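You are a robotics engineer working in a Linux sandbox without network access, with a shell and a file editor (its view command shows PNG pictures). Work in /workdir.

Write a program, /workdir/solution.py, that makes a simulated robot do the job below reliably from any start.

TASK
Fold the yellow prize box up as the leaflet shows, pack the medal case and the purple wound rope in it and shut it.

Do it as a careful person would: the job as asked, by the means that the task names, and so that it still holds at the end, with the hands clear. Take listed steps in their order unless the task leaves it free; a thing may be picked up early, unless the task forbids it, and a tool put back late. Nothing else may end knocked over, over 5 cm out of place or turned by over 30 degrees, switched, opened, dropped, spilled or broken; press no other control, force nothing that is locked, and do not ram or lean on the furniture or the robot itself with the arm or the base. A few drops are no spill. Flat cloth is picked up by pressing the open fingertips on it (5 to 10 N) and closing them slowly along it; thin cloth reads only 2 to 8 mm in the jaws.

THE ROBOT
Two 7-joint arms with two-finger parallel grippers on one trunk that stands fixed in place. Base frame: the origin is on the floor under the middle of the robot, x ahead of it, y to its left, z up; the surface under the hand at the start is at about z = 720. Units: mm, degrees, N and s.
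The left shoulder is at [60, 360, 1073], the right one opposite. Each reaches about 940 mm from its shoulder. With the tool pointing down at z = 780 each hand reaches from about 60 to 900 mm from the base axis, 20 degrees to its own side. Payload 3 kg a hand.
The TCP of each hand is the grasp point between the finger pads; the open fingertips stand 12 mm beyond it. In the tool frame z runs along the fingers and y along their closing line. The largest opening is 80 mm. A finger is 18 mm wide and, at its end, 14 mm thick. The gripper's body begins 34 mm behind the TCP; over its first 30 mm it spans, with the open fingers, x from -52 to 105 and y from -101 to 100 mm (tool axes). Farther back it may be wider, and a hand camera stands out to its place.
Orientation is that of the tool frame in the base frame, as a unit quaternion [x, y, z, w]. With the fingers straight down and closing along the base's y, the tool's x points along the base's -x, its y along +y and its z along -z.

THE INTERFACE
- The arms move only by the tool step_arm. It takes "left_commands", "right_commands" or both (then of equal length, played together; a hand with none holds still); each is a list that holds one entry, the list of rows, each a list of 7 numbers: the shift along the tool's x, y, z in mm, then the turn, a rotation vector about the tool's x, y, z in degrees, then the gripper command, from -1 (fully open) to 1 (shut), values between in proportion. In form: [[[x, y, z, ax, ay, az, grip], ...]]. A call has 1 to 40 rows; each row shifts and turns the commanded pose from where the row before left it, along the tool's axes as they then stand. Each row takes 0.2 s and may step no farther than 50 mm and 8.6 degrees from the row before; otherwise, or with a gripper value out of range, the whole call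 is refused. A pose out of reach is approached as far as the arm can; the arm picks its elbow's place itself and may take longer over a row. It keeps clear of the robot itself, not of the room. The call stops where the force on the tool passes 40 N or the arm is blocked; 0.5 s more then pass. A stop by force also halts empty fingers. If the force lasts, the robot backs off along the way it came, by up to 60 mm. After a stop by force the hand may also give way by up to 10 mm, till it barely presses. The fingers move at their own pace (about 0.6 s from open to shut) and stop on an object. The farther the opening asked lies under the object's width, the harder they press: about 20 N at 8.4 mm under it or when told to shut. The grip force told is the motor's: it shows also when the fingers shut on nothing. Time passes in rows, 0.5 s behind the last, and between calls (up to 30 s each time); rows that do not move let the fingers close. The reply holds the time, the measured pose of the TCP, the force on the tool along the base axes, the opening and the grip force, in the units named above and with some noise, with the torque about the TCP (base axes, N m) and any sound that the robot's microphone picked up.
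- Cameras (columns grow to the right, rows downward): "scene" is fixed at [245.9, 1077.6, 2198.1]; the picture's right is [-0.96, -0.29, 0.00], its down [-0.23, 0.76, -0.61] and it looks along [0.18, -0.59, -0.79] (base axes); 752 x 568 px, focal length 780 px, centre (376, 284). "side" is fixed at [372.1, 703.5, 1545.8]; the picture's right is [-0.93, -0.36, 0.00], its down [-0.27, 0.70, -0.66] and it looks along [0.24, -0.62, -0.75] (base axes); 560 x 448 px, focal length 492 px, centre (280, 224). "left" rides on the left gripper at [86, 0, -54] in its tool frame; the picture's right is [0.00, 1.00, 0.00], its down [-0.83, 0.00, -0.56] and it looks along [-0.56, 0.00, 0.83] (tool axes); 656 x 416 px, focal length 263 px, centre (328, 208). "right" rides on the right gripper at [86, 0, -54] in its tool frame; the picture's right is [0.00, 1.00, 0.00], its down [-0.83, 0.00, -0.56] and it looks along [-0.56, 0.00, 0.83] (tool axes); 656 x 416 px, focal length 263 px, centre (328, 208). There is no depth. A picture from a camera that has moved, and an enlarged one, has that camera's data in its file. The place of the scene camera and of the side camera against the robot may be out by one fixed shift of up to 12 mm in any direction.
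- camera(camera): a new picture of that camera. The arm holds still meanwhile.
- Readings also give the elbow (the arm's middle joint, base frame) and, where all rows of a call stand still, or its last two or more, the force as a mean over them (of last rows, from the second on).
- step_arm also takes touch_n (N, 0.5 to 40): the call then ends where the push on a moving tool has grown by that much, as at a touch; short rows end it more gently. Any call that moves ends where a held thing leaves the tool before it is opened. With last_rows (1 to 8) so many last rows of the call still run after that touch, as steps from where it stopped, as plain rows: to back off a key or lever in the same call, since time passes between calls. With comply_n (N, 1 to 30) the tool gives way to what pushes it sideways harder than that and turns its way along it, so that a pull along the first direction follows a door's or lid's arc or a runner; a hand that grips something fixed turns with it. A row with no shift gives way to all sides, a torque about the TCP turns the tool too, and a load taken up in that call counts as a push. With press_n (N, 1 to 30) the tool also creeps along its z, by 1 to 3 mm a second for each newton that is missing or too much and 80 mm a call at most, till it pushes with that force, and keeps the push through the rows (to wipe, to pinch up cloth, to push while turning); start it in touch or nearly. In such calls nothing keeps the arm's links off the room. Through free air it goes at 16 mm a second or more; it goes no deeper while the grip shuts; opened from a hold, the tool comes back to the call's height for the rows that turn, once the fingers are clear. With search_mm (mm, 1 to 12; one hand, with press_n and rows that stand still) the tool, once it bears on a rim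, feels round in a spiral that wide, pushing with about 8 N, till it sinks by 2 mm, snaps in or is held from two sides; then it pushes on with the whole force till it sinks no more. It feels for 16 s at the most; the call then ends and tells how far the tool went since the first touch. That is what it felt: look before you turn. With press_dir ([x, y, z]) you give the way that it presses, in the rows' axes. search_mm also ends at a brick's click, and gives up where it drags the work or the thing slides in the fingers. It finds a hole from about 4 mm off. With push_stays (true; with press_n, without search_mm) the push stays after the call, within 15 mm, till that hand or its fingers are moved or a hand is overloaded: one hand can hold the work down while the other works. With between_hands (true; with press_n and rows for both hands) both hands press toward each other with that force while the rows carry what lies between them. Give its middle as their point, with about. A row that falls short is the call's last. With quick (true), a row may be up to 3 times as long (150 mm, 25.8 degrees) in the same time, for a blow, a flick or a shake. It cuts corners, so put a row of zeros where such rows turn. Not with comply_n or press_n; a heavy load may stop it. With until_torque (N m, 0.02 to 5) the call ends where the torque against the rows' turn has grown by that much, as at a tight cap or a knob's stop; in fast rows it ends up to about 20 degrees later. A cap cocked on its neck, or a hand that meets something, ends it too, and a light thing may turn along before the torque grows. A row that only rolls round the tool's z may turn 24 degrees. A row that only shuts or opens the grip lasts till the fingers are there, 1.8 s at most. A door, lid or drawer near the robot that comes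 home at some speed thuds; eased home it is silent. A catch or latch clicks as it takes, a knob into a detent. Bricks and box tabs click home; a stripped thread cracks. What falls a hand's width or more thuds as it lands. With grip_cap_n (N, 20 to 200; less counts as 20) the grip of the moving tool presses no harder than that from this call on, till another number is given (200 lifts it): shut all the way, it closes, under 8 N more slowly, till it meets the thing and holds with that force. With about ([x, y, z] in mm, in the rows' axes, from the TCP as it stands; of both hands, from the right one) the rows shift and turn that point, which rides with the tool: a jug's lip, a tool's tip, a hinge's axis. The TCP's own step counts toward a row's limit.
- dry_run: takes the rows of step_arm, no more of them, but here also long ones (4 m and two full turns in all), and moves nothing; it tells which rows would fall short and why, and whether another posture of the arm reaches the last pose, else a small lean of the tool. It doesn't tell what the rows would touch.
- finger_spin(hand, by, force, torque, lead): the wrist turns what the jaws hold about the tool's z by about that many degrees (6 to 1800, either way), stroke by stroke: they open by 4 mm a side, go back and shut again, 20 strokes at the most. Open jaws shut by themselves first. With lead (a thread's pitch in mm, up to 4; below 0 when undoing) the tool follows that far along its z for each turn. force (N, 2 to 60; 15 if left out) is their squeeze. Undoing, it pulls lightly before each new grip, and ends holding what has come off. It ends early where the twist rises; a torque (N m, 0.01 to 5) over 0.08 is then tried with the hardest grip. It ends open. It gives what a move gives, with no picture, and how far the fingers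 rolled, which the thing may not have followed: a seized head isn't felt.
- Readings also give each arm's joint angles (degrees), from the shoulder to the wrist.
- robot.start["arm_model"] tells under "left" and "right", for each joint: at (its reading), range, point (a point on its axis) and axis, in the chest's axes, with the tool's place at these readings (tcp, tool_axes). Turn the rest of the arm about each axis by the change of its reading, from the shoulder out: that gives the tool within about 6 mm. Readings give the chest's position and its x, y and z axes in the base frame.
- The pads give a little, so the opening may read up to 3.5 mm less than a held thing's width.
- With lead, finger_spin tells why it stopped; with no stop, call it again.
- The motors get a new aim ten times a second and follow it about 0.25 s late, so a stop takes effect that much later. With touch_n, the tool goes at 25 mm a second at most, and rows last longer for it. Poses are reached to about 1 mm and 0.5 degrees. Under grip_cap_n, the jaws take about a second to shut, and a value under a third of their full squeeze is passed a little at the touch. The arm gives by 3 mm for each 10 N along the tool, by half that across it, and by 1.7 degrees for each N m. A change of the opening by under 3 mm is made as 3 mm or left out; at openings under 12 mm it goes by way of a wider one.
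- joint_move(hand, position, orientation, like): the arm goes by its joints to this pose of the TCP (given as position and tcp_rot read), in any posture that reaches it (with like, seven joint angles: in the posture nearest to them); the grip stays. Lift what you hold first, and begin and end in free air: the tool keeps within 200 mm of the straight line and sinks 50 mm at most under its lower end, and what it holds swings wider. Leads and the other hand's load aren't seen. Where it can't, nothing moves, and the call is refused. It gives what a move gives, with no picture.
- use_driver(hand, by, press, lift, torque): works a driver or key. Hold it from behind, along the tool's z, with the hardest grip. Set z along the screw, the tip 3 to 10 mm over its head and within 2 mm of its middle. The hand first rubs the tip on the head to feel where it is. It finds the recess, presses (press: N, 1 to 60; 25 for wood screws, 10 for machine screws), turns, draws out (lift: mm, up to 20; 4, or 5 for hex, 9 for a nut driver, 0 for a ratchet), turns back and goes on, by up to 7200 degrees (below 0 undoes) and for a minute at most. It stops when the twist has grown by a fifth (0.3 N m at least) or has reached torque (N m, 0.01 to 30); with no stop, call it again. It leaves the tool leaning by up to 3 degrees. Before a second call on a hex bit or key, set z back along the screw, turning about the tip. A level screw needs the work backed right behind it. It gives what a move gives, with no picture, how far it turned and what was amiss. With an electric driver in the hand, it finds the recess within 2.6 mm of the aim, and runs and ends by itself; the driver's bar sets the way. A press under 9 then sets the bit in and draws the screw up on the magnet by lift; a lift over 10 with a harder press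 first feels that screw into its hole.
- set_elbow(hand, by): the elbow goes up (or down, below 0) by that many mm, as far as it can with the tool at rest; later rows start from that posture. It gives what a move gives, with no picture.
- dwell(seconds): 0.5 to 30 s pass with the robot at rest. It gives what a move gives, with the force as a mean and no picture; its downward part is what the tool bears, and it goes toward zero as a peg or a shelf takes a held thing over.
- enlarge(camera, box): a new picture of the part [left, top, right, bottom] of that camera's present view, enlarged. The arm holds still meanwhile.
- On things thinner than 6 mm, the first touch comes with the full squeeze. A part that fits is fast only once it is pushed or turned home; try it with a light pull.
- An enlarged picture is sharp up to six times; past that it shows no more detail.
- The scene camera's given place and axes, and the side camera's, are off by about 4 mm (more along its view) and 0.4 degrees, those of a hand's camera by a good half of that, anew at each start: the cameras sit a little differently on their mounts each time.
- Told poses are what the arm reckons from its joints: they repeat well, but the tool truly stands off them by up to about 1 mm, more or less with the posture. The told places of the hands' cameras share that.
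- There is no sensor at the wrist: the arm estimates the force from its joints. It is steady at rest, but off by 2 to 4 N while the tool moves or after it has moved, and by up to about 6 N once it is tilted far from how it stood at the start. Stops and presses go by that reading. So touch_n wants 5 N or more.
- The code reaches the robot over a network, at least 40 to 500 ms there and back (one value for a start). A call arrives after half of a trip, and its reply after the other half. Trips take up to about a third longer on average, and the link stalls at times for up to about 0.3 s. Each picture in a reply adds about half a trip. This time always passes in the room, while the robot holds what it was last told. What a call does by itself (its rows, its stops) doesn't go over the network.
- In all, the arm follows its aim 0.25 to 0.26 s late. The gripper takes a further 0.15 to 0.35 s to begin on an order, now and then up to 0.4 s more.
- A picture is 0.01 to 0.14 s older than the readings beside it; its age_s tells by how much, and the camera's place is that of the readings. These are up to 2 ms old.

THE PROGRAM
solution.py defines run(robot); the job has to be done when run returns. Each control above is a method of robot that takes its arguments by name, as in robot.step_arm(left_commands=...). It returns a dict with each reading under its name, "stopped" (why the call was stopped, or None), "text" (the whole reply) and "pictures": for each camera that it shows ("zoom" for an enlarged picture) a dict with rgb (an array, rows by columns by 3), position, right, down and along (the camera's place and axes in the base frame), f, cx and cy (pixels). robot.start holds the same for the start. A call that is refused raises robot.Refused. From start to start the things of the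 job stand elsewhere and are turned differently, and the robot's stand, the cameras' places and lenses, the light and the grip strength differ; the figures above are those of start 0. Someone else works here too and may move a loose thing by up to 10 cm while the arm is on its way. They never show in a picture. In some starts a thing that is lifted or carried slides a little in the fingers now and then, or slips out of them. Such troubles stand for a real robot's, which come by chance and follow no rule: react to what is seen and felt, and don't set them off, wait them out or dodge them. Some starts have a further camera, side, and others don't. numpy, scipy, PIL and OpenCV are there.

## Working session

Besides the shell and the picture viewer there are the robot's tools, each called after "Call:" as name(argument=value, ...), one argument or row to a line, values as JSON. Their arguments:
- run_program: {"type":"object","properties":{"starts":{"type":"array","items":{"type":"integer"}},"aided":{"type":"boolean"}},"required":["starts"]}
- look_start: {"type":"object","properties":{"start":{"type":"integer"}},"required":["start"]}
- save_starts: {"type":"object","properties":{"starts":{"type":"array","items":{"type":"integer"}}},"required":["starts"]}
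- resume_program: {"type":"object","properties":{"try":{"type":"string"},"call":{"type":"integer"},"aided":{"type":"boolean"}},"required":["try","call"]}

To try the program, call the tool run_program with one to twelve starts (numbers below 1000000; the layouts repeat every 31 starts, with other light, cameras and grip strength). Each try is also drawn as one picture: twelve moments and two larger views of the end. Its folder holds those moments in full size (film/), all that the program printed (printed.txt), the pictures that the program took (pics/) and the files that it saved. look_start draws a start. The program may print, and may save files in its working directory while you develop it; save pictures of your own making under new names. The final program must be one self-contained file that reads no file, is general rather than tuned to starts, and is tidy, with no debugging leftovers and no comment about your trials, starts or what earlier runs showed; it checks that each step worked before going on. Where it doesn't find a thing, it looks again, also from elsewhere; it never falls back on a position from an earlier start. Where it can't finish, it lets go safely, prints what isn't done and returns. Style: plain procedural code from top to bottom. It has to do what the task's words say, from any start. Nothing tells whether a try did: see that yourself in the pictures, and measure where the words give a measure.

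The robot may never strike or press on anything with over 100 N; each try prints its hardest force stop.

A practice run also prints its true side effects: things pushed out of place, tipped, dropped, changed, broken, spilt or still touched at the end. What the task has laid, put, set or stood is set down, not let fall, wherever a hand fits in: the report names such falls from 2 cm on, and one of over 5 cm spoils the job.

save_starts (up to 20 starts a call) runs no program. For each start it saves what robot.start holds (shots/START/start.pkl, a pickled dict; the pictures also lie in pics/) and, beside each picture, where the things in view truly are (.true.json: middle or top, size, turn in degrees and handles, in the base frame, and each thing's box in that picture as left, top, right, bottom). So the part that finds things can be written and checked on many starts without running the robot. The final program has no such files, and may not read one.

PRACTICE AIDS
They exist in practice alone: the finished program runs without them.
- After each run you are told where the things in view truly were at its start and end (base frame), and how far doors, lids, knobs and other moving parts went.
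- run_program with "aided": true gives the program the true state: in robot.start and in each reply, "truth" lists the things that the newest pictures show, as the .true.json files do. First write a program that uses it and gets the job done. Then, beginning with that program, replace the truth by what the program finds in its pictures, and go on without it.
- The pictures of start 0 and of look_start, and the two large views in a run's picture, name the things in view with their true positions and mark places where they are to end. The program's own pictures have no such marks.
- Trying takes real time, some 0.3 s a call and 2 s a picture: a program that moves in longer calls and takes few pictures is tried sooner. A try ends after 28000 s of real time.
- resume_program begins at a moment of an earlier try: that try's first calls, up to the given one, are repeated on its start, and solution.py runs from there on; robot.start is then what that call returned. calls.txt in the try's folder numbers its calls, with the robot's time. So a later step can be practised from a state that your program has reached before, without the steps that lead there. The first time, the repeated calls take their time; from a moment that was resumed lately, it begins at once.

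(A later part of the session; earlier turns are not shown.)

```bash
cd /workdir; ls; ls dev; cat m; cat dev/lib0.py dev/lib1.py dev/model.py
```

```text
__pycache__
dev
dump.py
geo.py
handshape.py
m
mk.sh
mo.py
mont.py
p1.py
pics
plan.py
rect.py
runs
shots
solution.py
start0
tfit.py
top.py
e1.py
e10.py
e11.py
e12.py
e13.py
e14.py
e15.py
e2.py
e3.py
e4.py
e5.py
e6.py
e7.py
e8.py
e9.py
lib0.py
lib1.py
lib2.py
main.py
model.py
cat dev/lib0.py dev/lib1.py dev/model.py dev/lib2.py dev/main.py "$@" > solution.py; python3 -m py_compile solution.py
import numpy as np, time
from scipy.spatial.transform import Rotation as Rot, Slerp
np.set_printoptions(precision=1,suppress=True,linewidth=200)
HANDS=('left','right')
S={}
def init(robot):
    S['robot']=robot; S['r']=robot.start; S['truth']={}
    for h in HANDS:
        sync(h); S[h+'g']=robot.start[h+'_gripper_width']
        if S[h+'g']<1.5: S[h+'g']=0
        if S[h+'g']>79: S[h+'g']=80
    note(robot.start)
def note(r):
    t=r.get('truth')
    if t:
        if isinstance(t,dict): t=t.get('things',t)
        for x in t: S['truth'][x['name'].replace('yellow prize box ','')]=x
def sync(h):
    S[h]=meas(h)
def meas(h):
    r=S['r']; return np.array(r[h+'_position'],float),Rot.from_quat(r[h+'_tcp_rot']).as_matrix()
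def rz(a): return Rot.from_euler('z',a,degrees=True).as_matrix()
def rx(a): return Rot.from_euler('x',a,degrees=True).as_matrix()
def ry(a): return Rot.from_euler('y',a,degrees=True).as_matrix()
DOWN=np.diag([-1.,1,-1])
def ang(A,B): return np.degrees(Rot.from_matrix(A.T@B).magnitude())
def split(h,R):
    z=R[:,2]; ax=np.cross([0,0,-1.],z); n=np.linalg.norm(ax)
    sw=ax/n*np.arctan2(n,-z[2]) if n>1e-9 else np.zeros(3)
    T=Rot.from_rotvec(-sw).as_matrix()@R@DOWN
    mid=65 if h=='right' else -65
    return np.array([*np.degrees(sw[:2]),(np.degrees(np.arctan2(T[1,0],T[0,0]))-mid+180)%360-180+mid])
def join(v): return Rot.from_rotvec([v[0],v[1],0],degrees=True).as_matrix()@rz(v[2])@DOWN
class Short(Exception): pass
def go(left=None,right=None,v=120,w=35,hold=0,quiet=False,**kw):
    """each: list of (p,R,opening) waypoints, same length for both hands"""
    way={h:x for h,x in (('left',left),('right',right)) if x is not None}
    way={h:(x if isinstance(x,list) else [x]) for h,x in way.items()}
    n=max(len(x) for x in way.values())
    cur={h:(S[h][0],S[h][1],S[h+'g']) for h in way}
    seq={h:[] for h in way}
    for i in range(n):
        nx={}
        for h,x in way.items():
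            t=x[min(i,len(x)-1)]
            nx[h]=tuple(cur[h][k] if (k>=len(t) or t[k] is None) else t[k] for k in range(3))
        vv=min([x[min(i,len(x)-1)][3] for x in way.values() if len(x[min(i,len(x)-1)])>3] or [v])
        m=max(max(np.linalg.norm(nx[h][0]-cur[h][0])/(vv*.2),np.linalg.norm(split(h,cur[h][1])-split(h,nx[h][1]))/(w*.2)) for h in way)
        m=max(1,int(np.ceil(m-1e-6)))
        for h in way:
            a,b=split(h,cur[h][1]),split(h,nx[h][1])
            for k in range(1,m+1):
                seq[h].append((cur[h][0]+(nx[h][0]-cur[h][0])*k/m,join(a+(b-a)*k/m),nx[h][2]))
        cur=nx
    for h in way: seq[h]+= [seq[h][-1]]*hold
    N=len(next(iter(seq.values())))
    for a in range(0,N,40):
        args={}
        for h in way:
            p,R=S[h]; rows=[]
            for q,Q,g in seq[h][a:a+40]:
                rows.append([*map(float,R.T@(q-p)),*map(float,Rot.from_matrix(R.T@Q).as_rotvec(degrees=True)),float(np.clip(1-g/40,-1,1))])
                p,R=q,Q
            S[h]=(p,R);S[h+'g']=g
            args[h+'_commands']=[rows]
        r=S['robot'].step_arm(**args,**kw); S['r']=r; note(r)
        if not quiet: show(way)
        if r['stopped'] or kw.get('press_n'):
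            for h in (HANDS if r['stopped'] else way): sync(h)
            if r['stopped']: break
    if r['stopped'] and not kw.get('touch_n'):
        print('STOP',r['stopped'][:60])
        if not S.get('lax'): raise Short
    for h in way:
        p,R=meas(h)
        if np.linalg.norm(p-S[h][0])>14 or ang(R,S[h][1])>5:
            show(way); print(r['text']); raise Short
    return r
def show(hs=HANDS):
    r=S['r']; s=f"t={r['time_s']:.1f} "
    for h in hs:
        p,R=meas(h)
        s+=f"{h[0].upper()} {tip(h) if 'B' in S else p} e={S.get('B',np.eye(3)).T@(p-S[h][0])} a={ang(R,S[h][1]):.1f} F={S.get('B',np.eye(3)).T@r[h+'_force']} w={r[h+'_gripper_width']} | "
    print(s)
def look(c='scene'):
    r=S['robot'].camera(camera=c); note(r); return r
def boxframe():
    b=S['truth']['yellow prize box']
    c=np.array(b['centre'],float); c[2]=720
    return c,rz(b['yaw'])
def angles(c='scene'):
    S['truth']={k:v for k,v in S['truth'].items() if 'now' not in v}
    r=look(c)
    b=S['truth']['yellow prize box']
    print('  box',b['centre'],b['yaw'],b['tilt'],{k:v['now'] for k,v in sorted(S['truth'].items()) if 'now' in v and abs(v['now'])>0.5})
def proj(pic,P):
    d=np.asarray(P,float)-pic['position']; z=d@pic['along']
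    return np.stack([pic['cx']+pic['f']*(d@pic['right'])/z,pic['cy']+pic['f']*(d@pic['down'])/z],-1)
def zoom(c,P,mm):
    pic=S['robot'].start['pictures'].get(c) if c in('scene','side') else None
    if pic is None: pic=S.setdefault('cam'+c,None) if c in('scene','side') else None
    if pic is None:
        pic=look(c)['pictures'][c]; S['cam'+c]=pic
    u,v=proj(pic,P); s=pic['f']*mm/np.linalg.norm(P-pic['position'])
    H,Wd=pic['rgb'].shape[:2]
    b=[int(max(0,u-s*1.3)),int(max(0,v-s)),int(min(Wd,u+s*1.3)),int(min(H,v+s))]
    try:
        r=S['robot'].enlarge(camera=c,box=b); note(r); return r
    except Exception as e: print('zoom failed',e)
AX=np.array([[0,-1,0],[-1,0,0],[0,0,-1.]])
def sind(a): return np.sin(np.radians(a))
def cosd(a): return np.cos(np.radians(a))
def ori(yaw=0,lx=0,ly=0): return ry(lx)@rx(-ly)@rz(yaw)@AX
def frame():
    S['c'],S['B']=boxframe()
def P(x,y,z,O,g=None,h='right'):
    """fingertip middle at box coordinates"""
    R=S['B']@O
    return (S['c']+S['B']@np.array([x,y,z+S.get('dz',0.6)],float)-12*R[:,2],R,g)
def tip(h):
    p,R=meas(h); return S['B'].T@(p+12*R[:,2]-S['c'])-[0,0,S.get('dz',0.6)]
def G(h,way,**kw): return go(**{h:way},**kw)
def up(h,dz=60,**kw): G(h,(S[h][0]+[0,0,dz],),**kw)
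def hold_down(h,x,y,O,g=80,f=15,z=90):
    G(h,[P(x,y,z,O,g),P(x,y,14,O,g)],quiet=True)
    G(h,P(x,y,-5,O,g),touch_n=6,quiet=True)
    G(h,(None,),press_n=f,push_stays=True,hold=6,press_dir=list(map(float,S[h][1].T@[0,0,-1.])))
def ang_all(cams=('scene','side')):
    S['truth']={k:v for k,v in S['truth'].items() if 'now' not in v}
    for c in cams: look(c)
    b=S['truth']['yellow prize box']
    print('  box',b['centre'],b['yaw'],b['tilt'],{''.join(w[0] for w in k.split())+('2' if k=='left lid wing' or k=='right lid wing' else ''):v['now'] for k,v in sorted(S['truth'].items()) if 'now' in v and abs(v['now'])>0.5})
def slide_to(h,x,y,yaw):
    frame(); O=ori(0)
    hold_down(h,0,20,O,f=8)
    a=S['truth']['yellow prize box']['yaw']; c=S['c']; p,R=S[h]
    da=(yaw-a+180)%360-180
    way=[(c+(np.array([x,y,720])-c)*t+rz(da*t)@(p-c),rz(da*t)@R) for t in np.linspace(0,1,5)[1:]]
    G(h,way,v=60,w=20,press_n=8)
    up(h,80)
def lift(h,hinge,u,L,O,top=50,pre=1.5,z=70):
    hinge=np.array(hinge,float);u=np.array(u,float)
    at=lambda r,zz:P(*(hinge+u*r),zz,O,0)
    G(h,[at(L+24,z),at(L+24,10)],quiet=True)
    G(h,at(L+24,-5),touch_n=5,quiet=True)
    z0=tip(h)[2]+0.1
    G(h,at(L+24,z0),quiet=True)
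    G(h,at(L+8,z0),touch_n=5,v=10,quiet=True)
    r0=(tip(h)[:2]-hinge)@u; print('edge',r0-L,z0)
    G(h,[at(r0-L+(L-pre)*cosd(a),z0+(L-pre)*sind(a)) for a in (0,3,6,10,15,20,25,30,35,40,45,50,55,60) if a<=top],v=30,hold=10)
    G(h,at(L+24,L*sind(top)),quiet=True)
def fold(h,hinge,u,L,O,a0,a1,hold=25,back=70):
    hinge=np.array(hinge,float);u=np.array(u,float)
    at=lambda r,zz:P(*(hinge+u*r),zz,O,0)
    def arc(a):
        if a<=90: return at((L-1)*cosd(a)+1.4*sind(a)+14.3,max(1.5,1.4+L*sind(a)-10))
        return at((L-10)*cosd(a)+1.4*sind(a)+14.3,1.4+(L-10)*sind(a)-1.4*cosd(a))
    G(h,[at(L+24,max(1.5,1.4+L*sind(a0)-10))]+[arc(a) for a in np.arange(a0,a1+1,5)],v=60,hold=hold)
    ang_all(('scene',))
    G(h,[arc(a) for a in np.arange(a1,back-1,-5)]+[at(L+10,L)],v=80,quiet=True)
def _panels():
    P={'base':(None,(0,0),(0,1),[(-103.2,-55.5),(103.2,-55.5),(103.2,55.5),(-103.2,55.5)]),
       'front':('base',(0,-55.5),(0,-1),[(-100,-55.5),(-100,-122.3),(100,-122.3),(100,-55.5)]),
       'back':('base',(0,55.5),(0,1),[(-100,55.5),(100,55.5),(100,122.5),(-100,122.5)]),
       'lid':('back',(0,122.5),(0,1),[(-92,122.5),(92,122.5),(92,230.2),(-92,230.2)]),
       'tuck':('lid',(0,230.2),(0,1),[(-86.5,230.2),(86.5,230.2),(86.5,271),(81,285),(66.5,291),(-66.5,291),(-81,285),(-86.5,271)])}
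    for s,n in((1,'R'),(-1,'L')):
        m=lambda pts,t=1:[(s*x,t*y) for x,y in pts]
        ear=[(100,59),(145,59),(150,64),(150,106),(126,119),(100,120)]
        P['fear'+n]=('front',(s*100,0),(s,0),m(ear,-1))
        P['bear'+n]=('back',(s*100,0),(s,0),m(ear))
        P['outer'+n]=('base',(s*103.2,0),(s,0),m([(103.2,-55.5),(113,-57),(170.3,-57),(170.3,57),(113,57),(103.2,55.5)]))
        P['top'+n]=('outer'+n,(s*170.3,0),(s,0),m([(170.3,-53),(177.1,-53),(177.1,53),(170.3,53)]))
        P['inner'+n]=('top'+n,(s*177.1,0),(s,0),m([(177.1,-53),(240.5,-50),(240.5,50),(177.1,53)]))
        P['wing'+n]=('lid',(s*92,0),(s,0),m([(92,125),(100,125.5),(110,128.5),(126,139),(140,155),(149,170),(149,203),(92,222)]))
    return P
PANELS=_panels()
TN={'front wall':'front','back wall':'back','lid':'lid','tuck flap':'tuck'}
for _s,_n in(('right','R'),('left','L')):
    for _a,_b in(('front ear','fear'),('back ear','bear'),('outer wall','outer'),('wall top','top'),('inner wall','inner'),('lid wing','wing')): TN[_s+' '+_a]=_b+_n
def place(name,A):
    """rotation and shift that take a panel's flat points to the folded ones (box frame)"""
    par,h,u,_=PANELS[name]
    if par is None: return np.eye(3),np.zeros(3)
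    R0,t0=place(par,A)
    h=np.array([*h,1.4]); R=Rot.from_rotvec(np.radians(A.get(name,0))*np.array([u[1],-u[0],0.])).as_matrix()
    return R0@R,R0@(h-R@h)+t0
def on(name,A,x,y,z=1.4):
    R,t=place(name,A); return R@np.array([x,y,z],float)+t
```

```bash
cd /workdir; cat dev/lib2.py dev/main.py dev/e13.py; cat mo.py
```

```text
CEN={'front':(0,-88.7),'back':(0,89.2),'lid':(0,176.5),'tuck':(0,260.2),'base':(0,0)}
for _s,_n in((1,'R'),(-1,'L')):
    CEN.update({'fear'+_n:(_s*124.6,-87.6),'bear'+_n:(_s*124.6,87.7),'outer'+_n:(_s*137,0),'top'+_n:(_s*173.8,0),'inner'+_n:(_s*210.1,0),'wing'+_n:(_s*116.8,176.4)})
def state(cams=('scene','side'),say=True,tag=''):
    old=S.get('A',{}); S['truth']={}
    for c in cams: look(c)
    T=S['truth']; new={TN[k]:v['now'] for k,v in T.items() if k in TN}
    A=S['A']={**old,**new}
    src=[];dst=[]
    if 'yellow prize box' in T: src.append([0,0]);dst.append(T['yellow prize box']['centre'][:2])
    for k,v in T.items():
        if k in TN:
            n=TN[k]; q=n; ok=True
            while q!='base': ok&=q in new; q=PANELS[q][0]
            if ok or all(abs(a)<1 for a in A.values()): src.append(on(n,A,*CEN[n])[:2]);dst.append(v['centre'][:2])
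    src=np.array(src,float);dst=np.array(dst,float)
    if len(src)>=4:
        a=src-src.mean(0);b=dst-dst.mean(0)
        yaw=np.degrees(np.arctan2((a[:,0]*b[:,1]-a[:,1]*b[:,0]).sum(),(a*b).sum()))
        S['B']=rz(yaw); S['c']=np.array([*(dst.mean(0)-S['B'][:2,:2]@src.mean(0)),720]); S['yaw']=yaw
    else: print('few',len(src))
    b=T.get('yellow prize box',{})
    if say: print(f" [{tag}] t={S['r']['time_s']:.0f} box",S['c'][:2],f"{S['yaw']:.1f} tilt",b.get('tilt'),' '.join(f"{k}{'' if k in new else '?'}={v:.0f}" for k,v in sorted(A.items()) if abs(v)>0.5))
    return A
def drag_to(x,y,yaw,f=4):
    for it in range(8):
        state(say=False)
        m0=S['c']+S['B']@[0,30,0]; m1=np.array([x,y,720])+rz(yaw)@[0,30,0]
        d=m1-m0; da=(yaw-S['yaw']+180)%360-180
        if np.linalg.norm(d)<8 and abs(da)<2.5: break
        k=min(1.15,56/max(abs(da),1)); d=d*k; da*=k
        def pose(h,t,z):
            sg=1 if h=='left' else -1; T=rz(da*(t-.5)); R=T@rx(-15*sg)@DOWN
            return (m0+d*t+T@[0,115*sg,z+.6]-12*R[:,2],R,0)
        z=80 if it==0 else 30
        go(**{h:[pose(h,0,z),pose(h,0,25),pose(h,0,10)+(30,)] for h in HANDS},quiet=True)
        S['lax']=1
        go(left=(None,),right=(None,),press_n=f,hold=8,quiet=True)
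        way={h:[(m0+d*t+rz(da*t)@(S[h][0]-m0),rz(da*t)@S[h][1]) for t in np.linspace(0,1,7)[1:]] for h in HANDS}
        go(**way,v=35,w=15,press_n=f,quiet=True)
        go(**{h:(S[h][0]+[0,0,25],) for h in HANDS},quiet=True)
        S['lax']=0
def press(h,x,y,O,g=80,f=15,z=None):
    G(h,([P(x,y,z,O,g)] if z else [])+[P(x,y,22,O,g),P(x,y,7,O,g)+(30,)],quiet=True)
    G(h,(None,),press_n=f,push_stays=True,hold=7,press_dir=list(map(float,S[h][1].T@[0,0,-1.])),quiet=True)
def peel(h,hinge,u,L,O,top=40,f=8,z=40):
    hinge=np.array(hinge,float);u=np.array(u,float)
    at=lambda r,zz:P(*(hinge+u*(r+14.3)),zz,O,0)
    G(h,[at(L+6,z),at(L+6,20),at(L+6,6)+(30,)],quiet=True)
    G(h,at(L+6,-6),touch_n=5,quiet=True)
    z0=tip(h)[2]+0.3
    G(h,[at(L+6,z0),at(L+1,z0)],v=15,quiet=True)
    pd=list(map(float,S[h][1].T@S['B']@[*-u,0]))
    G(h,(None,),hold=6,press_n=f,press_dir=pd)
    r0=(tip(h)[:2]-hinge)@u-14.3
    way=[at(r0+L*(cosd(a)-1),z0+L*sind(a)) for a in (2,4,7,10,15,20,25,30,35,40,45,50,55,60) if a<=top]
    G(h,way,v=30,press_n=f,press_dir=pd)
    state(tag='lifted')
    G(h,(None,),hold=8,quiet=True)
    G(h,at(L+10,z0+L*sind(top)-3),quiet=True)
def held(name,A,pt,O,g):
    R,t=place(name,A); return P(*(R@np.array(pt,float)+t),R@O,g)
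def lean(O,u,a): return Rot.from_rotvec(np.radians(a)*np.array([-u[1],u[0],0.])).as_matrix()@O
def padpeel(h,hinge,u,L,O,top=40,f=8,z=40,g=80,t=3):
    """the far finger's pad lifts the flap's edge"""
    hinge=np.array(hinge,float);u=np.array(u,float); O=lean(O,u,t)
    at=lambda r,zz:P(*(hinge+u*(r-g/2)),zz+g/2*sind(t),O,g)
    G(h,[at(L+5,z),at(L+5,20),at(L+5,7)+(30,)],quiet=True)
    G(h,at(L+5,-4),touch_n=5,quiet=True)
    z0=tip(h)[2]-g/2*sind(t)+0.2
    G(h,[at(L+5,z0),at(L+1,z0)],v=15,quiet=True)
    pd=list(map(float,S[h][1].T@S['B']@[*-u,0]))
    G(h,(None,),hold=6,press_n=f,press_dir=pd)
    r0=(tip(h)[:2]-hinge)@u+g/2
    print('edge at',r0-L,'z0',z0)
    way=[at(r0+L*(cosd(a)-1),z0+L*sind(a)) for a in (2,4,7,10,15,20,25,30,35,40,45,50,55,60,65,70) if a<=top]
    G(h,way,v=30,press_n=f,press_dir=pd)
    state(tag='lifted')
    G(h,(None,),hold=5,quiet=True)
    G(h,at(L+6,z0+L*sind(top)-3),quiet=True,v=60)
def spin(O,a): return rz(a)@O
TIPV=np.array([(x,y,z) for y in(-13,13) for x,z in((-9,-2),(9,-2),(-7,0),(7,0))])
def arcpose(hinge,u,L,O,a,over):
    """the shut fingers stand against a flap that is turned up by a; they reach over its edge by over"""
    u3=np.array([*u,0.]);V=TIPV@O.T
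    n=u3*sind(a)-np.array([0,0,cosd(a)]); d=u3*cosd(a)+[0,0,sind(a)]; H=np.array([*hinge,1.4])
    down=O[:,2]; face=np.cross(np.cross(down,u3),down); face/=np.linalg.norm(face)
    if down@n>0:
        t=H+d*L+1.4*n*(a>45)+down*over-face*(V@face).min()
    else:
        k=V@n; w=np.exp(-(k-k.min())/1.5); v=w@V/w.sum(); v=v+n*(k.min()-v@n)
        t=H+d*(L-over)+1.4*n-u3*(v@u3)-[0,0,v[2]]
    return t
def peel(h,hinge,u,L,O,holder,f=8,top=50,z=60,tilt=12,leave=True):
    hinge=np.array(hinge,float);u=np.array(u,float);u3=np.array([*u,0])
    at=lambda r,zz:P(*(hinge+u*(r+13)),zz,O,0)
    G(h,[at(L+5,z),at(L+5,20),at(L+5,3)+(30,)],quiet=True)
    G(h,at(L+5,-4)+(6,),touch_n=5,quiet=True)
    z0=tip(h)[2]
    pd=list(map(float,S[h][1].T@S['B']@[*-u,0]))
    G(h,[at(L+5,z0+.5)],v=15,quiet=True)
    holder()
    G(h,[at(L+2,z0+.5)],v=15,quiet=True)
    G(h,(None,),hold=7,press_n=f,press_dir=pd,quiet=True)
    r0=(tip(h)[:2]-hinge)@u-13; print('touch',round(z0,1),'edge',round(r0-L,1),'z',round(tip(h)[2],1))
    if r0-L<-7: raise Short
    def way(a):
        Q=lean(O,u,np.interp(L*sind(a),[2,14],[0,tilt]))
        t=arcpose(hinge,u,L,Q,a,1.4)+u3*(r0-L)+[0,0,z0+.5]
        return P(*t,Q,0)
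    G(h,[way(a) for a in (2,4,7,10,14,18,22,26,30,35,40,45,50,55) if a<=top],v=35,press_n=f,press_dir=pd,hold=2,quiet=True)
    print('off',S['B'].T@(S[h][0]-way(top)[0]))
    if S.get('dbg'): show();state(('scene',),tag='lifted')
    p=S[h][0]+S['B']@u3*(L*(1-cosd(top))+8)
    if leave: G(h,[(p,),(p+[0,0,25],)],v=60,quiet=True)
def fold(h,hinge,u,L,Of,a0=12,final=160,wait=25,over=15,back=80):
    hinge=np.array(hinge,float);u=np.array(u,float);dbg=S.get('dbg');u3=np.array([*u,0])
    way=lambda a: P(*arcpose(hinge,u,L,Of(a),a,min(over,L*sind(min(a,90))-5)),Of(a),0)
    if a0<30:
        p,R,_=way(a0); p=p+S['B']@u3*8
        G(h,[(p+[0,0,40],R,0),(p+[0,0,12],R,0),(p,R,0,30)],quiet=True)
    for b0,b1 in (((a0,90),(95,125),(130,final)) if dbg else ((a0,final),)):
        if b0>final: break
        G(h,[way(a) for a in [*np.arange(b0,min(b1,final),5),min(b1,final)]],v=50,hold=2,quiet=True)
        if dbg: show();state(('scene',),tag=b1)
    G(h,(None,),hold=wait,quiet=True)
    G(h,[way(a) for a in np.arange(final,back-1,-5)],v=50,quiet=True)
    p=S[h][0]+S['B']@u3*8
    G(h,[(p,),(p+[0,0,40],)],quiet=True)
def W(x,y,z,yaw,g=None): return (np.array([x,y,z],float),rz(yaw)@DOWN,g)
def lowest(O,g):
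    """how far the lowest corner of the fingertips lies under their middle"""
    return -min((O@[x,y,0])[2] for x in(-8,8) for y in(-g/2-13,g/2+13))
def hold(h,x,y,O,g=80,f=14,z=None,top=2.8):
    c=top+lowest(O,g)
    G(h,([P(x,y,z,O,g)] if z else [])+[P(x,y,c+18,O,g),P(x,y,c+3,O,g)+(30,),P(x,y,c-f/3.5,O,g)+(6,)],hold=2,quiet=True)
    print('hold',tip(h),S['r'][h+'_force'])
def run(robot):
    init(robot)
    try: job(robot)
    except Short:
        state(tag='FAILED')
def front():
    OL=ori(-180,0,12)
    go(left=[P(-20,150,100,ori(-135),80),P(-5,60,80,OL,80),P(-5,5,40,OL,80)],right=[P(40,-150,100,ori(45),0),P(45,-145,80,ori(90),0),P(45,-145,60,ori(90),0)],quiet=True)
    peel('right',(42,-55.5),(0,-1),66.8,ori(90),lambda:hold('left',-5,5,OL,80,21))
    up('left',20,quiet=True)
    state(tag='peeled')
    hold('left',-5,38,OL,80,21)
    fold('right',(42,-55.5),(0,-1),66.8,lambda a:ori(0,0,-30))
    up('left',100,quiet=True)
    state(tag='done')
def job(robot):
    S['dbg']=1
    state()
    front()
import sys,glob,os
from PIL import Image,ImageDraw
# usage: mo.py run pattern cols width [from to]
run=sys.argv[1]
if run=='last': run=sorted(glob.glob('runs/*'))[-1]
elif not os.path.isdir(run): run=glob.glob(f'runs/{run}*')[0]
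fs=sorted(f for p in sys.argv[2].split(',') for f in glob.glob(f'{run}/pics/*{p}*.png') if not os.path.basename(f).startswith('000'))
if len(sys.argv)>5: fs=fs[int(sys.argv[5]):int(sys.argv[6]) if len(sys.argv)>6 else None]
cols=int(sys.argv[3]);w=int(sys.argv[4])
ims=[Image.open(f).convert('RGB') for f in fs]
ims=[i.resize((w,int(w*i.size[1]/i.size[0])),Image.LANCZOS) for i in ims]
h=max(i.size[1] for i in ims)
W=Image.new('RGB',(w*min(cols,len(ims)),h*((len(ims)+cols-1)//cols)))
for k,i in enumerate(ims):
    ImageDraw.Draw(i).text((3,3),os.path.basename(fs[k])[:-4],fill=(255,0,0),font_size=16)
    W.paste(i,(w*(k%cols),h*(k//cols)))
W.save('pics/mo.png');print(run,len(fs))
```

View /workdir/pics/leaf.png

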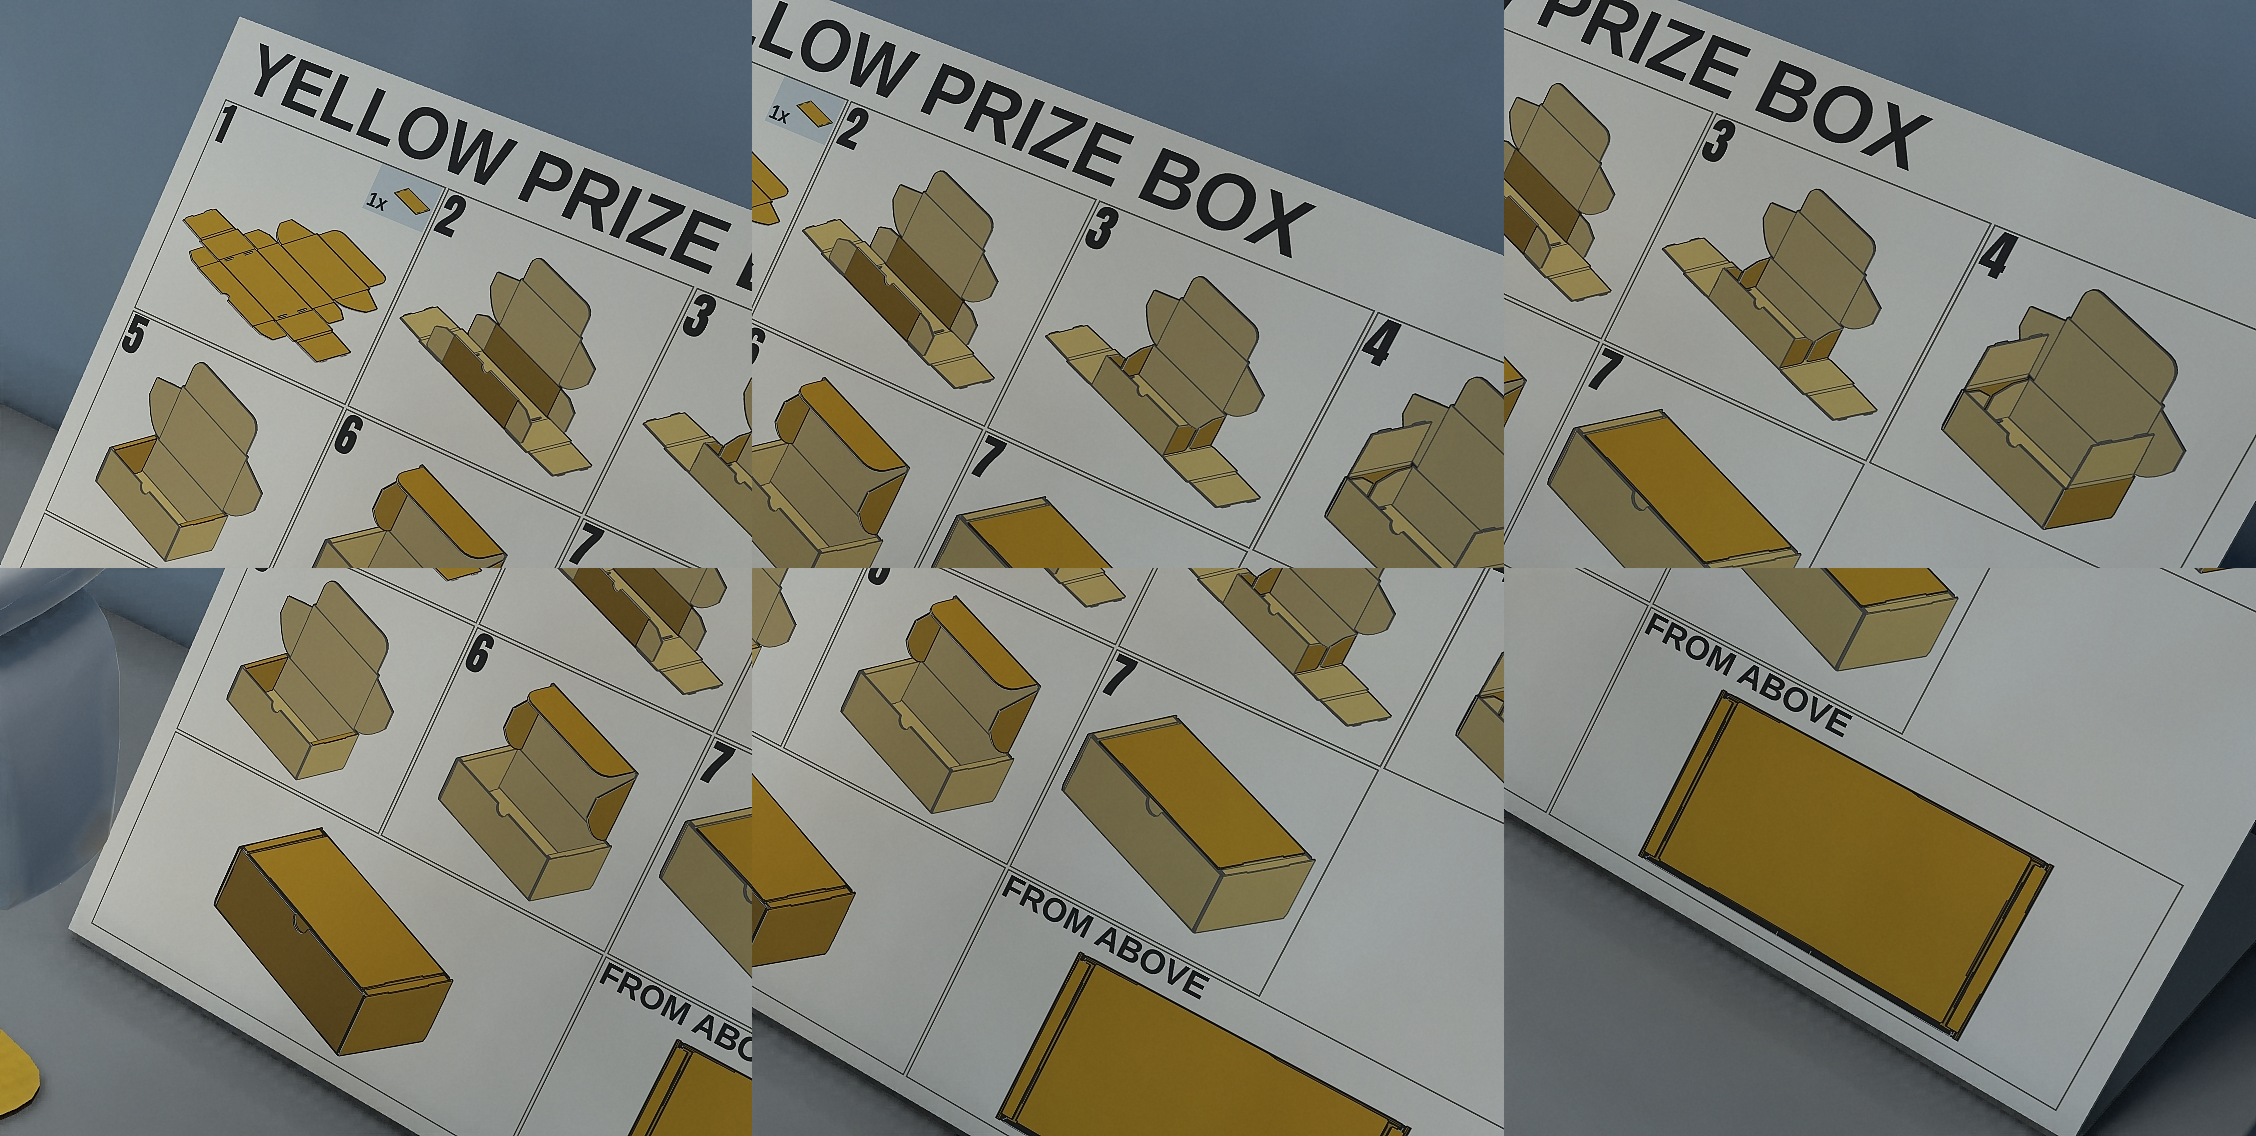

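View /workdir/start0/pics/000_scene.png

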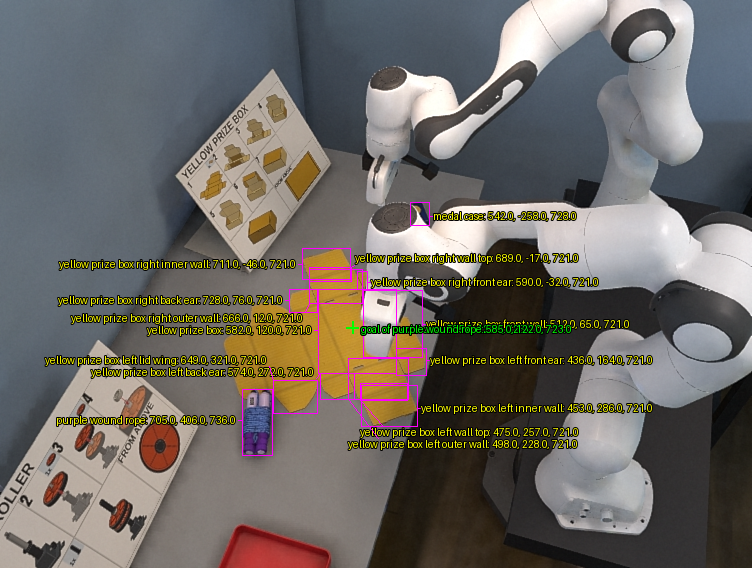

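```bash
cd /workdir; ls -lt dev | head -8; for f in e10 e11 e12 e14 e15; do echo "## $f"; cat dev/$f.py; done; cat plan.py
```

```text
total 88
-rw-r--r-- 1 agent agent 7391 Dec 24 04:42 lib2.py
-rw-r--r-- 1 agent agent  543 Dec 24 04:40 e13.py
-rw-r--r-- 1 agent agent 5043 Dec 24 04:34 lib0.py
-rw-r--r-- 1 agent agent 1105 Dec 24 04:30 e15.py
-rw-r--r-- 1 agent agent 1100 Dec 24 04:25 e14.py
-rw-r--r-- 1 agent agent 1447 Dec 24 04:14 e12.py
-rw-r--r-- 1 agent agent  373 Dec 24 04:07 e11.py
## e10
def job(robot):
    drag_to(410,40,-90)
    state()
    up('right',50,quiet=True)
    press('left',-30,-15,ori(0))
    O=ori(90); X=30
    G('right',P(120,200,90,O,80),quiet=True,w=42)
    padpeel('right',(X,230.2),(0,1),60.8,O)
    state(tag='peeled')
    a0=S['A'].get('tuck',20); g=50
    at=lambda r,z,gg=g:P(X,230.2+r-g/2,z,O,gg)
    zz=lambda a:max(6,1.4+61*sind(a)-12)
    arc=lambda a:at(60*cosd(a)+1.4*sind(a),zz(a))
    G('right',[at(68,40),at(68,zz(a0))]+[arc(a) for a in np.arange(a0,91,5)],v=50)
    state(tag='pushed')
    G('right',[P(X,230.2,45,O,8),P(X,230.2,45,O,0)],v=30,hold=5)
    state(tag='pinched')
## e11
def job(robot):
    state()
    OL=ori(-180,0,25)
    go(left=[P(-140,30,120,ori(-60),80),P(-40,45,90,OL,80)],right=[P(140,-60,120,ori(45),0),P(35,-145,80,ori(90),0)],quiet=True)
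    press('left',-10,45,OL,80,18)
    show()
    Of=lambda a: ori(np.interp(a,[60,100],[90,0]),0,-np.interp(a,[90,130],[0,22]))
    flap('right',(35,-55.5),(0,-1),66.8,Of)
    state(tag='done')
## e12
def trial(h,hinge,u,L,O,a,z0,f,name,top=20):
    hinge=np.array(hinge,float);u=np.array(u,float)
    at=lambda r,zz:P(*(hinge+u*(r+a)),zz,O,0)
    G(h,[at(L+6,20),at(L+6,4)+(30,),at(L+6,z0)+(6,),at(L+2,z0)+(15,)],quiet=True)
    pd=list(map(float,S[h][1].T@S['B']@[*-u,0]))
    G(h,(None,),hold=7,press_n=f,press_dir=pd,quiet=True)
    t=tip(h); r0=(t[:2]-hinge)@u-a; F=np.array(S['r'][h+'_force'])
    G(h,[at(r0+L*(cosd(b)-1),t[2]+L*sind(b)) for b in (2,4,7,10,15,20,25,30) if b<=top],v=30,press_n=f,press_dir=pd,quiet=True)
    t2=tip(h)
    state(('scene',),say=False)
    print(f'a={a} z0={z0} f={f}: z {t[2]:.1f} edge {r0-L:.1f} F {F} -> r {(t2[:2]-hinge)@u-a-L:.1f} z {t2[2]:.1f} angle',S['A'].get(name),'box',S['c'][:2],round(S['yaw'],1))
    G(h,at(L+8,t2[2]),quiet=True)
    G(h,[at(L+8,25),at(L-20,25),at(L-20,8)+(40,)],quiet=True)
    G(h,at(L-20,-2),touch_n=6,quiet=True)
    G(h,at(L-20,20),quiet=True)
    state(('scene',),say=False); print('   flat',S['A'].get(name))
def job(robot):
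    state()
    OL=ori(-90,-20)
    go(left=[P(-60,85,60,OL,40)],right=[P(175,85,60,ori(0),0)],quiet=True)
    press('left',-40,88,OL,40,15)
    for z0 in (1.2,1.9,2.4): trial('right',(100,85),(1,0),50,ori(0),14.3,z0,8,'bearR')
    trial('right',(100,85),(1,0),50,ori(0),14.3,0.7,5,'bearR')
    G('right',P(175,85,30,ori(90),0),quiet=True)
    for z0 in (0.5,1.2,1.9): trial('right',(100,85),(1,0),50,ori(90),9,z0,8,'bearR')
    state(tag='done')
## e14
def job(robot):
    state()
    OL=ori(-180,0,25)
    go(left=[P(-140,30,130,ori(-60),80),P(-40,45,110,OL,80),P(-5,28,40,OL,80)],right=[P(140,-60,130,ori(30),0),P(45,-145,110,ori(90),0),P(45,-145,60,ori(90),0)],quiet=True)
    hold('left',-5,28,OL,80,14)
    h='right';hinge=np.array([42,-55.5]);u=np.array([0,-1.]);L=66.8;O=ori(90);f=8
    at=lambda r,zz:P(*(hinge+u*(r+13)),zz,O,0)
    G(h,[at(L+6,20),at(L+6,4)+(30,),at(L+6,1.0)+(6,),at(L+2,1.0)+(15,)],quiet=True)
    show()
    pd=list(map(float,S[h][1].T@S['B']@[*-u,0]))
    G(h,(None,),hold=7,press_n=f,press_dir=pd,quiet=True)
    show()
    for dz in (0,2,2,3,4,5,6):
        if dz: G(h,(S[h][0]+[0,0,dz],),v=15,hold=2,press_n=f,press_dir=pd,quiet=True)
        pic=look('right')['pictures']['right']; u0,v0=proj(pic,P(*tip(h),O)[0]+12*S[h][1][:,2])
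        r=robot.enlarge(camera='right',box=[int(u0-110),int(v0-70),int(u0+110),int(v0+70)]); 
        print(tip('right'),S['r']['right_force'],tip('left'),S['r']['left_force'],S['truth']['front wall']['now'],S['truth'].get('back wall',{}).get('now'),S['truth']['yellow prize box']['tilt'])
## e15
def F(h): return S['B'].T@S['r'][h+'_force']
def shove(n=7):
    h='right';hinge=np.array([42,-55.5]);u=np.array([0,-1.]);L=66.8;O=ori(90)
    at=lambda r,zz:P(*(hinge+u*(r+13)),zz,O,0)
    G(h,[at(L+5,20),at(L+5,4)+(30,),at(L+5,1.1)+(6,),at(L+1,1.1)+(6,)],quiet=True,hold=3)
    a,b,c,d=tip(h)[1],F(h)[1],tip('left')[1],F('left')[1]
    for k in range(1,n):
        r=G(h,at(L+1-2*k,1.1),v=4,quiet=True,hold=3)
        print(f" {2*k-1}: R {tip(h)[1]-a:.1f} {F(h)[1]-b:.0f}N L {tip('left')[1]-c:.1f} {F('left')[1]-d:.0f}N {F('left')[2]:.0f}N",end=' |')
        if r['stopped']: break
    print()
    G(h,[at(L+5,1.1),at(L+5,30)],quiet=True); up('left',25,quiet=True)
    state()
def job(robot):
    state(); S['lax']=1
    OL=ori(-180,0,25)
    go(left=[P(-140,30,130,ori(-60),80),P(-40,45,110,OL,80),P(-5,40,40,OL,80)],right=[P(140,-60,130,ori(30),0),P(45,-145,110,ori(90),0),P(45,-145,60,ori(90),0)],quiet=True)
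    hold('left',-5,40,OL,80,15); shove()
    hold('left',-5,95,ori(-180),80,14); shove()
    hold('left',-5,95,ori(-180),80,22); shove()
    hold('left',20,95,ori(-135,-12,12),0,18); shove()
import numpy as np,pickle,cv2
from scipy.spatial.transform import Rotation as Rot
from scipy.optimize import least_squares
exec(open('dev/lib0.py').read());exec(open('dev/lib1.py').read());exec(open('dev/model.py').read())
def samples(poly,s=3.):
    poly=np.array(poly,float);lo,hi=poly.min(0),poly.max(0)
    g=np.array([(x,y) for x in np.arange(lo[0],hi[0],s*2) for y in np.arange(lo[1],hi[1],s*2)])
    g=[p for p in g if cv2.pointPolygonTest(poly.astype('f4'),(float(p[0]),float(p[1])),False)>0]
    for a,b in zip(poly,np.roll(poly,-1,0)):
        n=int(np.linalg.norm(b-a)/s)+1; g+=[a+(b-a)*i/n for i in range(n)]
    return np.c_[np.array(g),np.full(len(g),1.4)]
SAM={n:samples(p[3]) for n,p in PANELS.items()}
def cloud(A,names=None):
    out=[];lab=[]
    for n in names or PANELS:
        R,t=place(n,A); out.append(SAM[n]@R.T+t); lab+=[n]*len(SAM[n])
    return np.vstack(out),np.array(lab)
from scipy.spatial import ConvexHull
def box(xs,ys,zs): return np.array([(x,y,z) for x in xs for y in ys for z in zs],float)
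def cyl(r,z0,z1): return np.array([(r*cosd(a),r*sind(a),z) for a in range(0,360,30) for z in(z0,z1)])
_c={}
def parts(g):
    if g in _c: return _c[g]
    Pp={}
    for s,n in((1,'+'),(-1,'-')):
        y=lambda *v:[s*(g/2+a) for a in v]
        Pp['pad'+n]=np.vstack([box((-9,9),y(0,14.5),(-5,9)),box((-6,6),y(0,14.5),(12,))])
        Pp['fing'+n]=np.vstack([box((-9,9),y(8,15),(-5,)),box((-10.5,10.5),y(18,26),(-22,))])
        Pp['carr'+n]=box((-10.5,10.5),y(9,26),(-22,-36))
    Pp['body']=np.vstack([box((-17,17),(-92,92),(-34,)),box((-21,21),(-102,102),(-44,)),box((-24,24),(-102,102),(-65,)),box((-29,29),(-96,96),(-100,)),box((-29,29),(-85,85),(-111,))])
    Pp['block']=box((-53,-30),(-17,17),(-45,-82))
    Pp['cam']=np.array([(x,y,z) for x,z in((96,-46),(111,-68),(91,-82),(76,-60)) for y in(-21,21)],float)
    Pp['brack']=np.array([(x,y,z) for x,z in((84,-68),(91,-82),(28,-95),(28,-86)) for y in(-12,12)],float)
    Pp['link7']=cyl(45,-111,-165)
    Pp['pilot']=box((-38,38),(-92,92),(-115,-150))
    Pp['link6']=cyl(50,-165,-270)
    _c[g]={k:(v,ConvexHull(v).equations) for k,v in Pp.items()}
    return _c[g]
def clear(tp,O,g,pts,lab=None,skip=(),table=True,detail=False):
    """tp: fingertip middle, O: tool axes, both in the box frame"""
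    q=(pts-(np.array(tp)-12*O[:,2]))@O; res={}
    near=np.linalg.norm(q-[0,0,-110],axis=1)<230
    q=q[near]
    for k,(v,e) in parts(g).items():
        d=(q@e[:,:3].T+e[:,3]).max(1)-1.4 if len(q) else np.array([99.])
        i=d.argmin(); best=(d[i],lab[near][i] if lab is not None and len(q) else '')
        if k.rstrip('+-') in skip or k in skip: best=(99,'')
        z=((v-[0,0,12])@O[2]+tp[2]).min()-3
        if table and z<best[0] and not k.startswith('pad'): best=(z,'table')
        res[k]=best
    if detail: return res
    k=min(res,key=lambda k:res[k][0]); return res[k][0],k,res[k][1]
def handpts(tp,O,g):
    out=[]
    for k,(v,e) in parts(g).items():
        H=ConvexHull(v)
        for s in H.simplices:
            for w in [(a,b,6-a-b) for a in range(7) for b in range(7-a)]: out.append(np.array(w)/6@v[s])
    return (np.array(out)-[0,0,12])@O.T+tp
AM=pickle.load(open('shots/18/start.pkl','rb'))['arm_model']
def fk(h,q):
    m=AM[h];R=np.eye(3);t=np.zeros(3);pts=[]
    for i in range(7):
        p=np.array(m['point'][i]);pts.append(R@p+t+[0,0,1073])
        Q=Rot.from_rotvec(np.array(m['axis'][i])*np.radians(q[i]-m['at'][i])).as_matrix()
        t=R@(p-Q@p)+t;R=R@Q
    return R@m['tcp']+t+[0,0,1073],R@np.array(m['tool_axes']).T,np.array(pts)
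def ik(h,p,R,q0=None):
    rg=np.array(AM[h]['range']);q0=np.array([10,20,10,125,0,45,-40.]) if q0 is None else np.array(q0,float)
    def f(q):
        a,B,_=fk(h,q); return np.r_[a-p,Rot.from_matrix(B@R.T).as_rotvec(degrees=True)*3,(q-q0)*.01]
    s=least_squares(f,np.clip(q0,rg[:,0]+5,rg[:,1]-5),bounds=(rg[:,0]+3,rg[:,1]-3),max_nfev=60)
    return s.x,np.linalg.norm(s.fun[:6])
def world(tp,O,c=(480,0),yaw=-90):
    B=rz(yaw);R=B@O; return np.array([*c,720.])+B@tp-12*R[:,2],R
```

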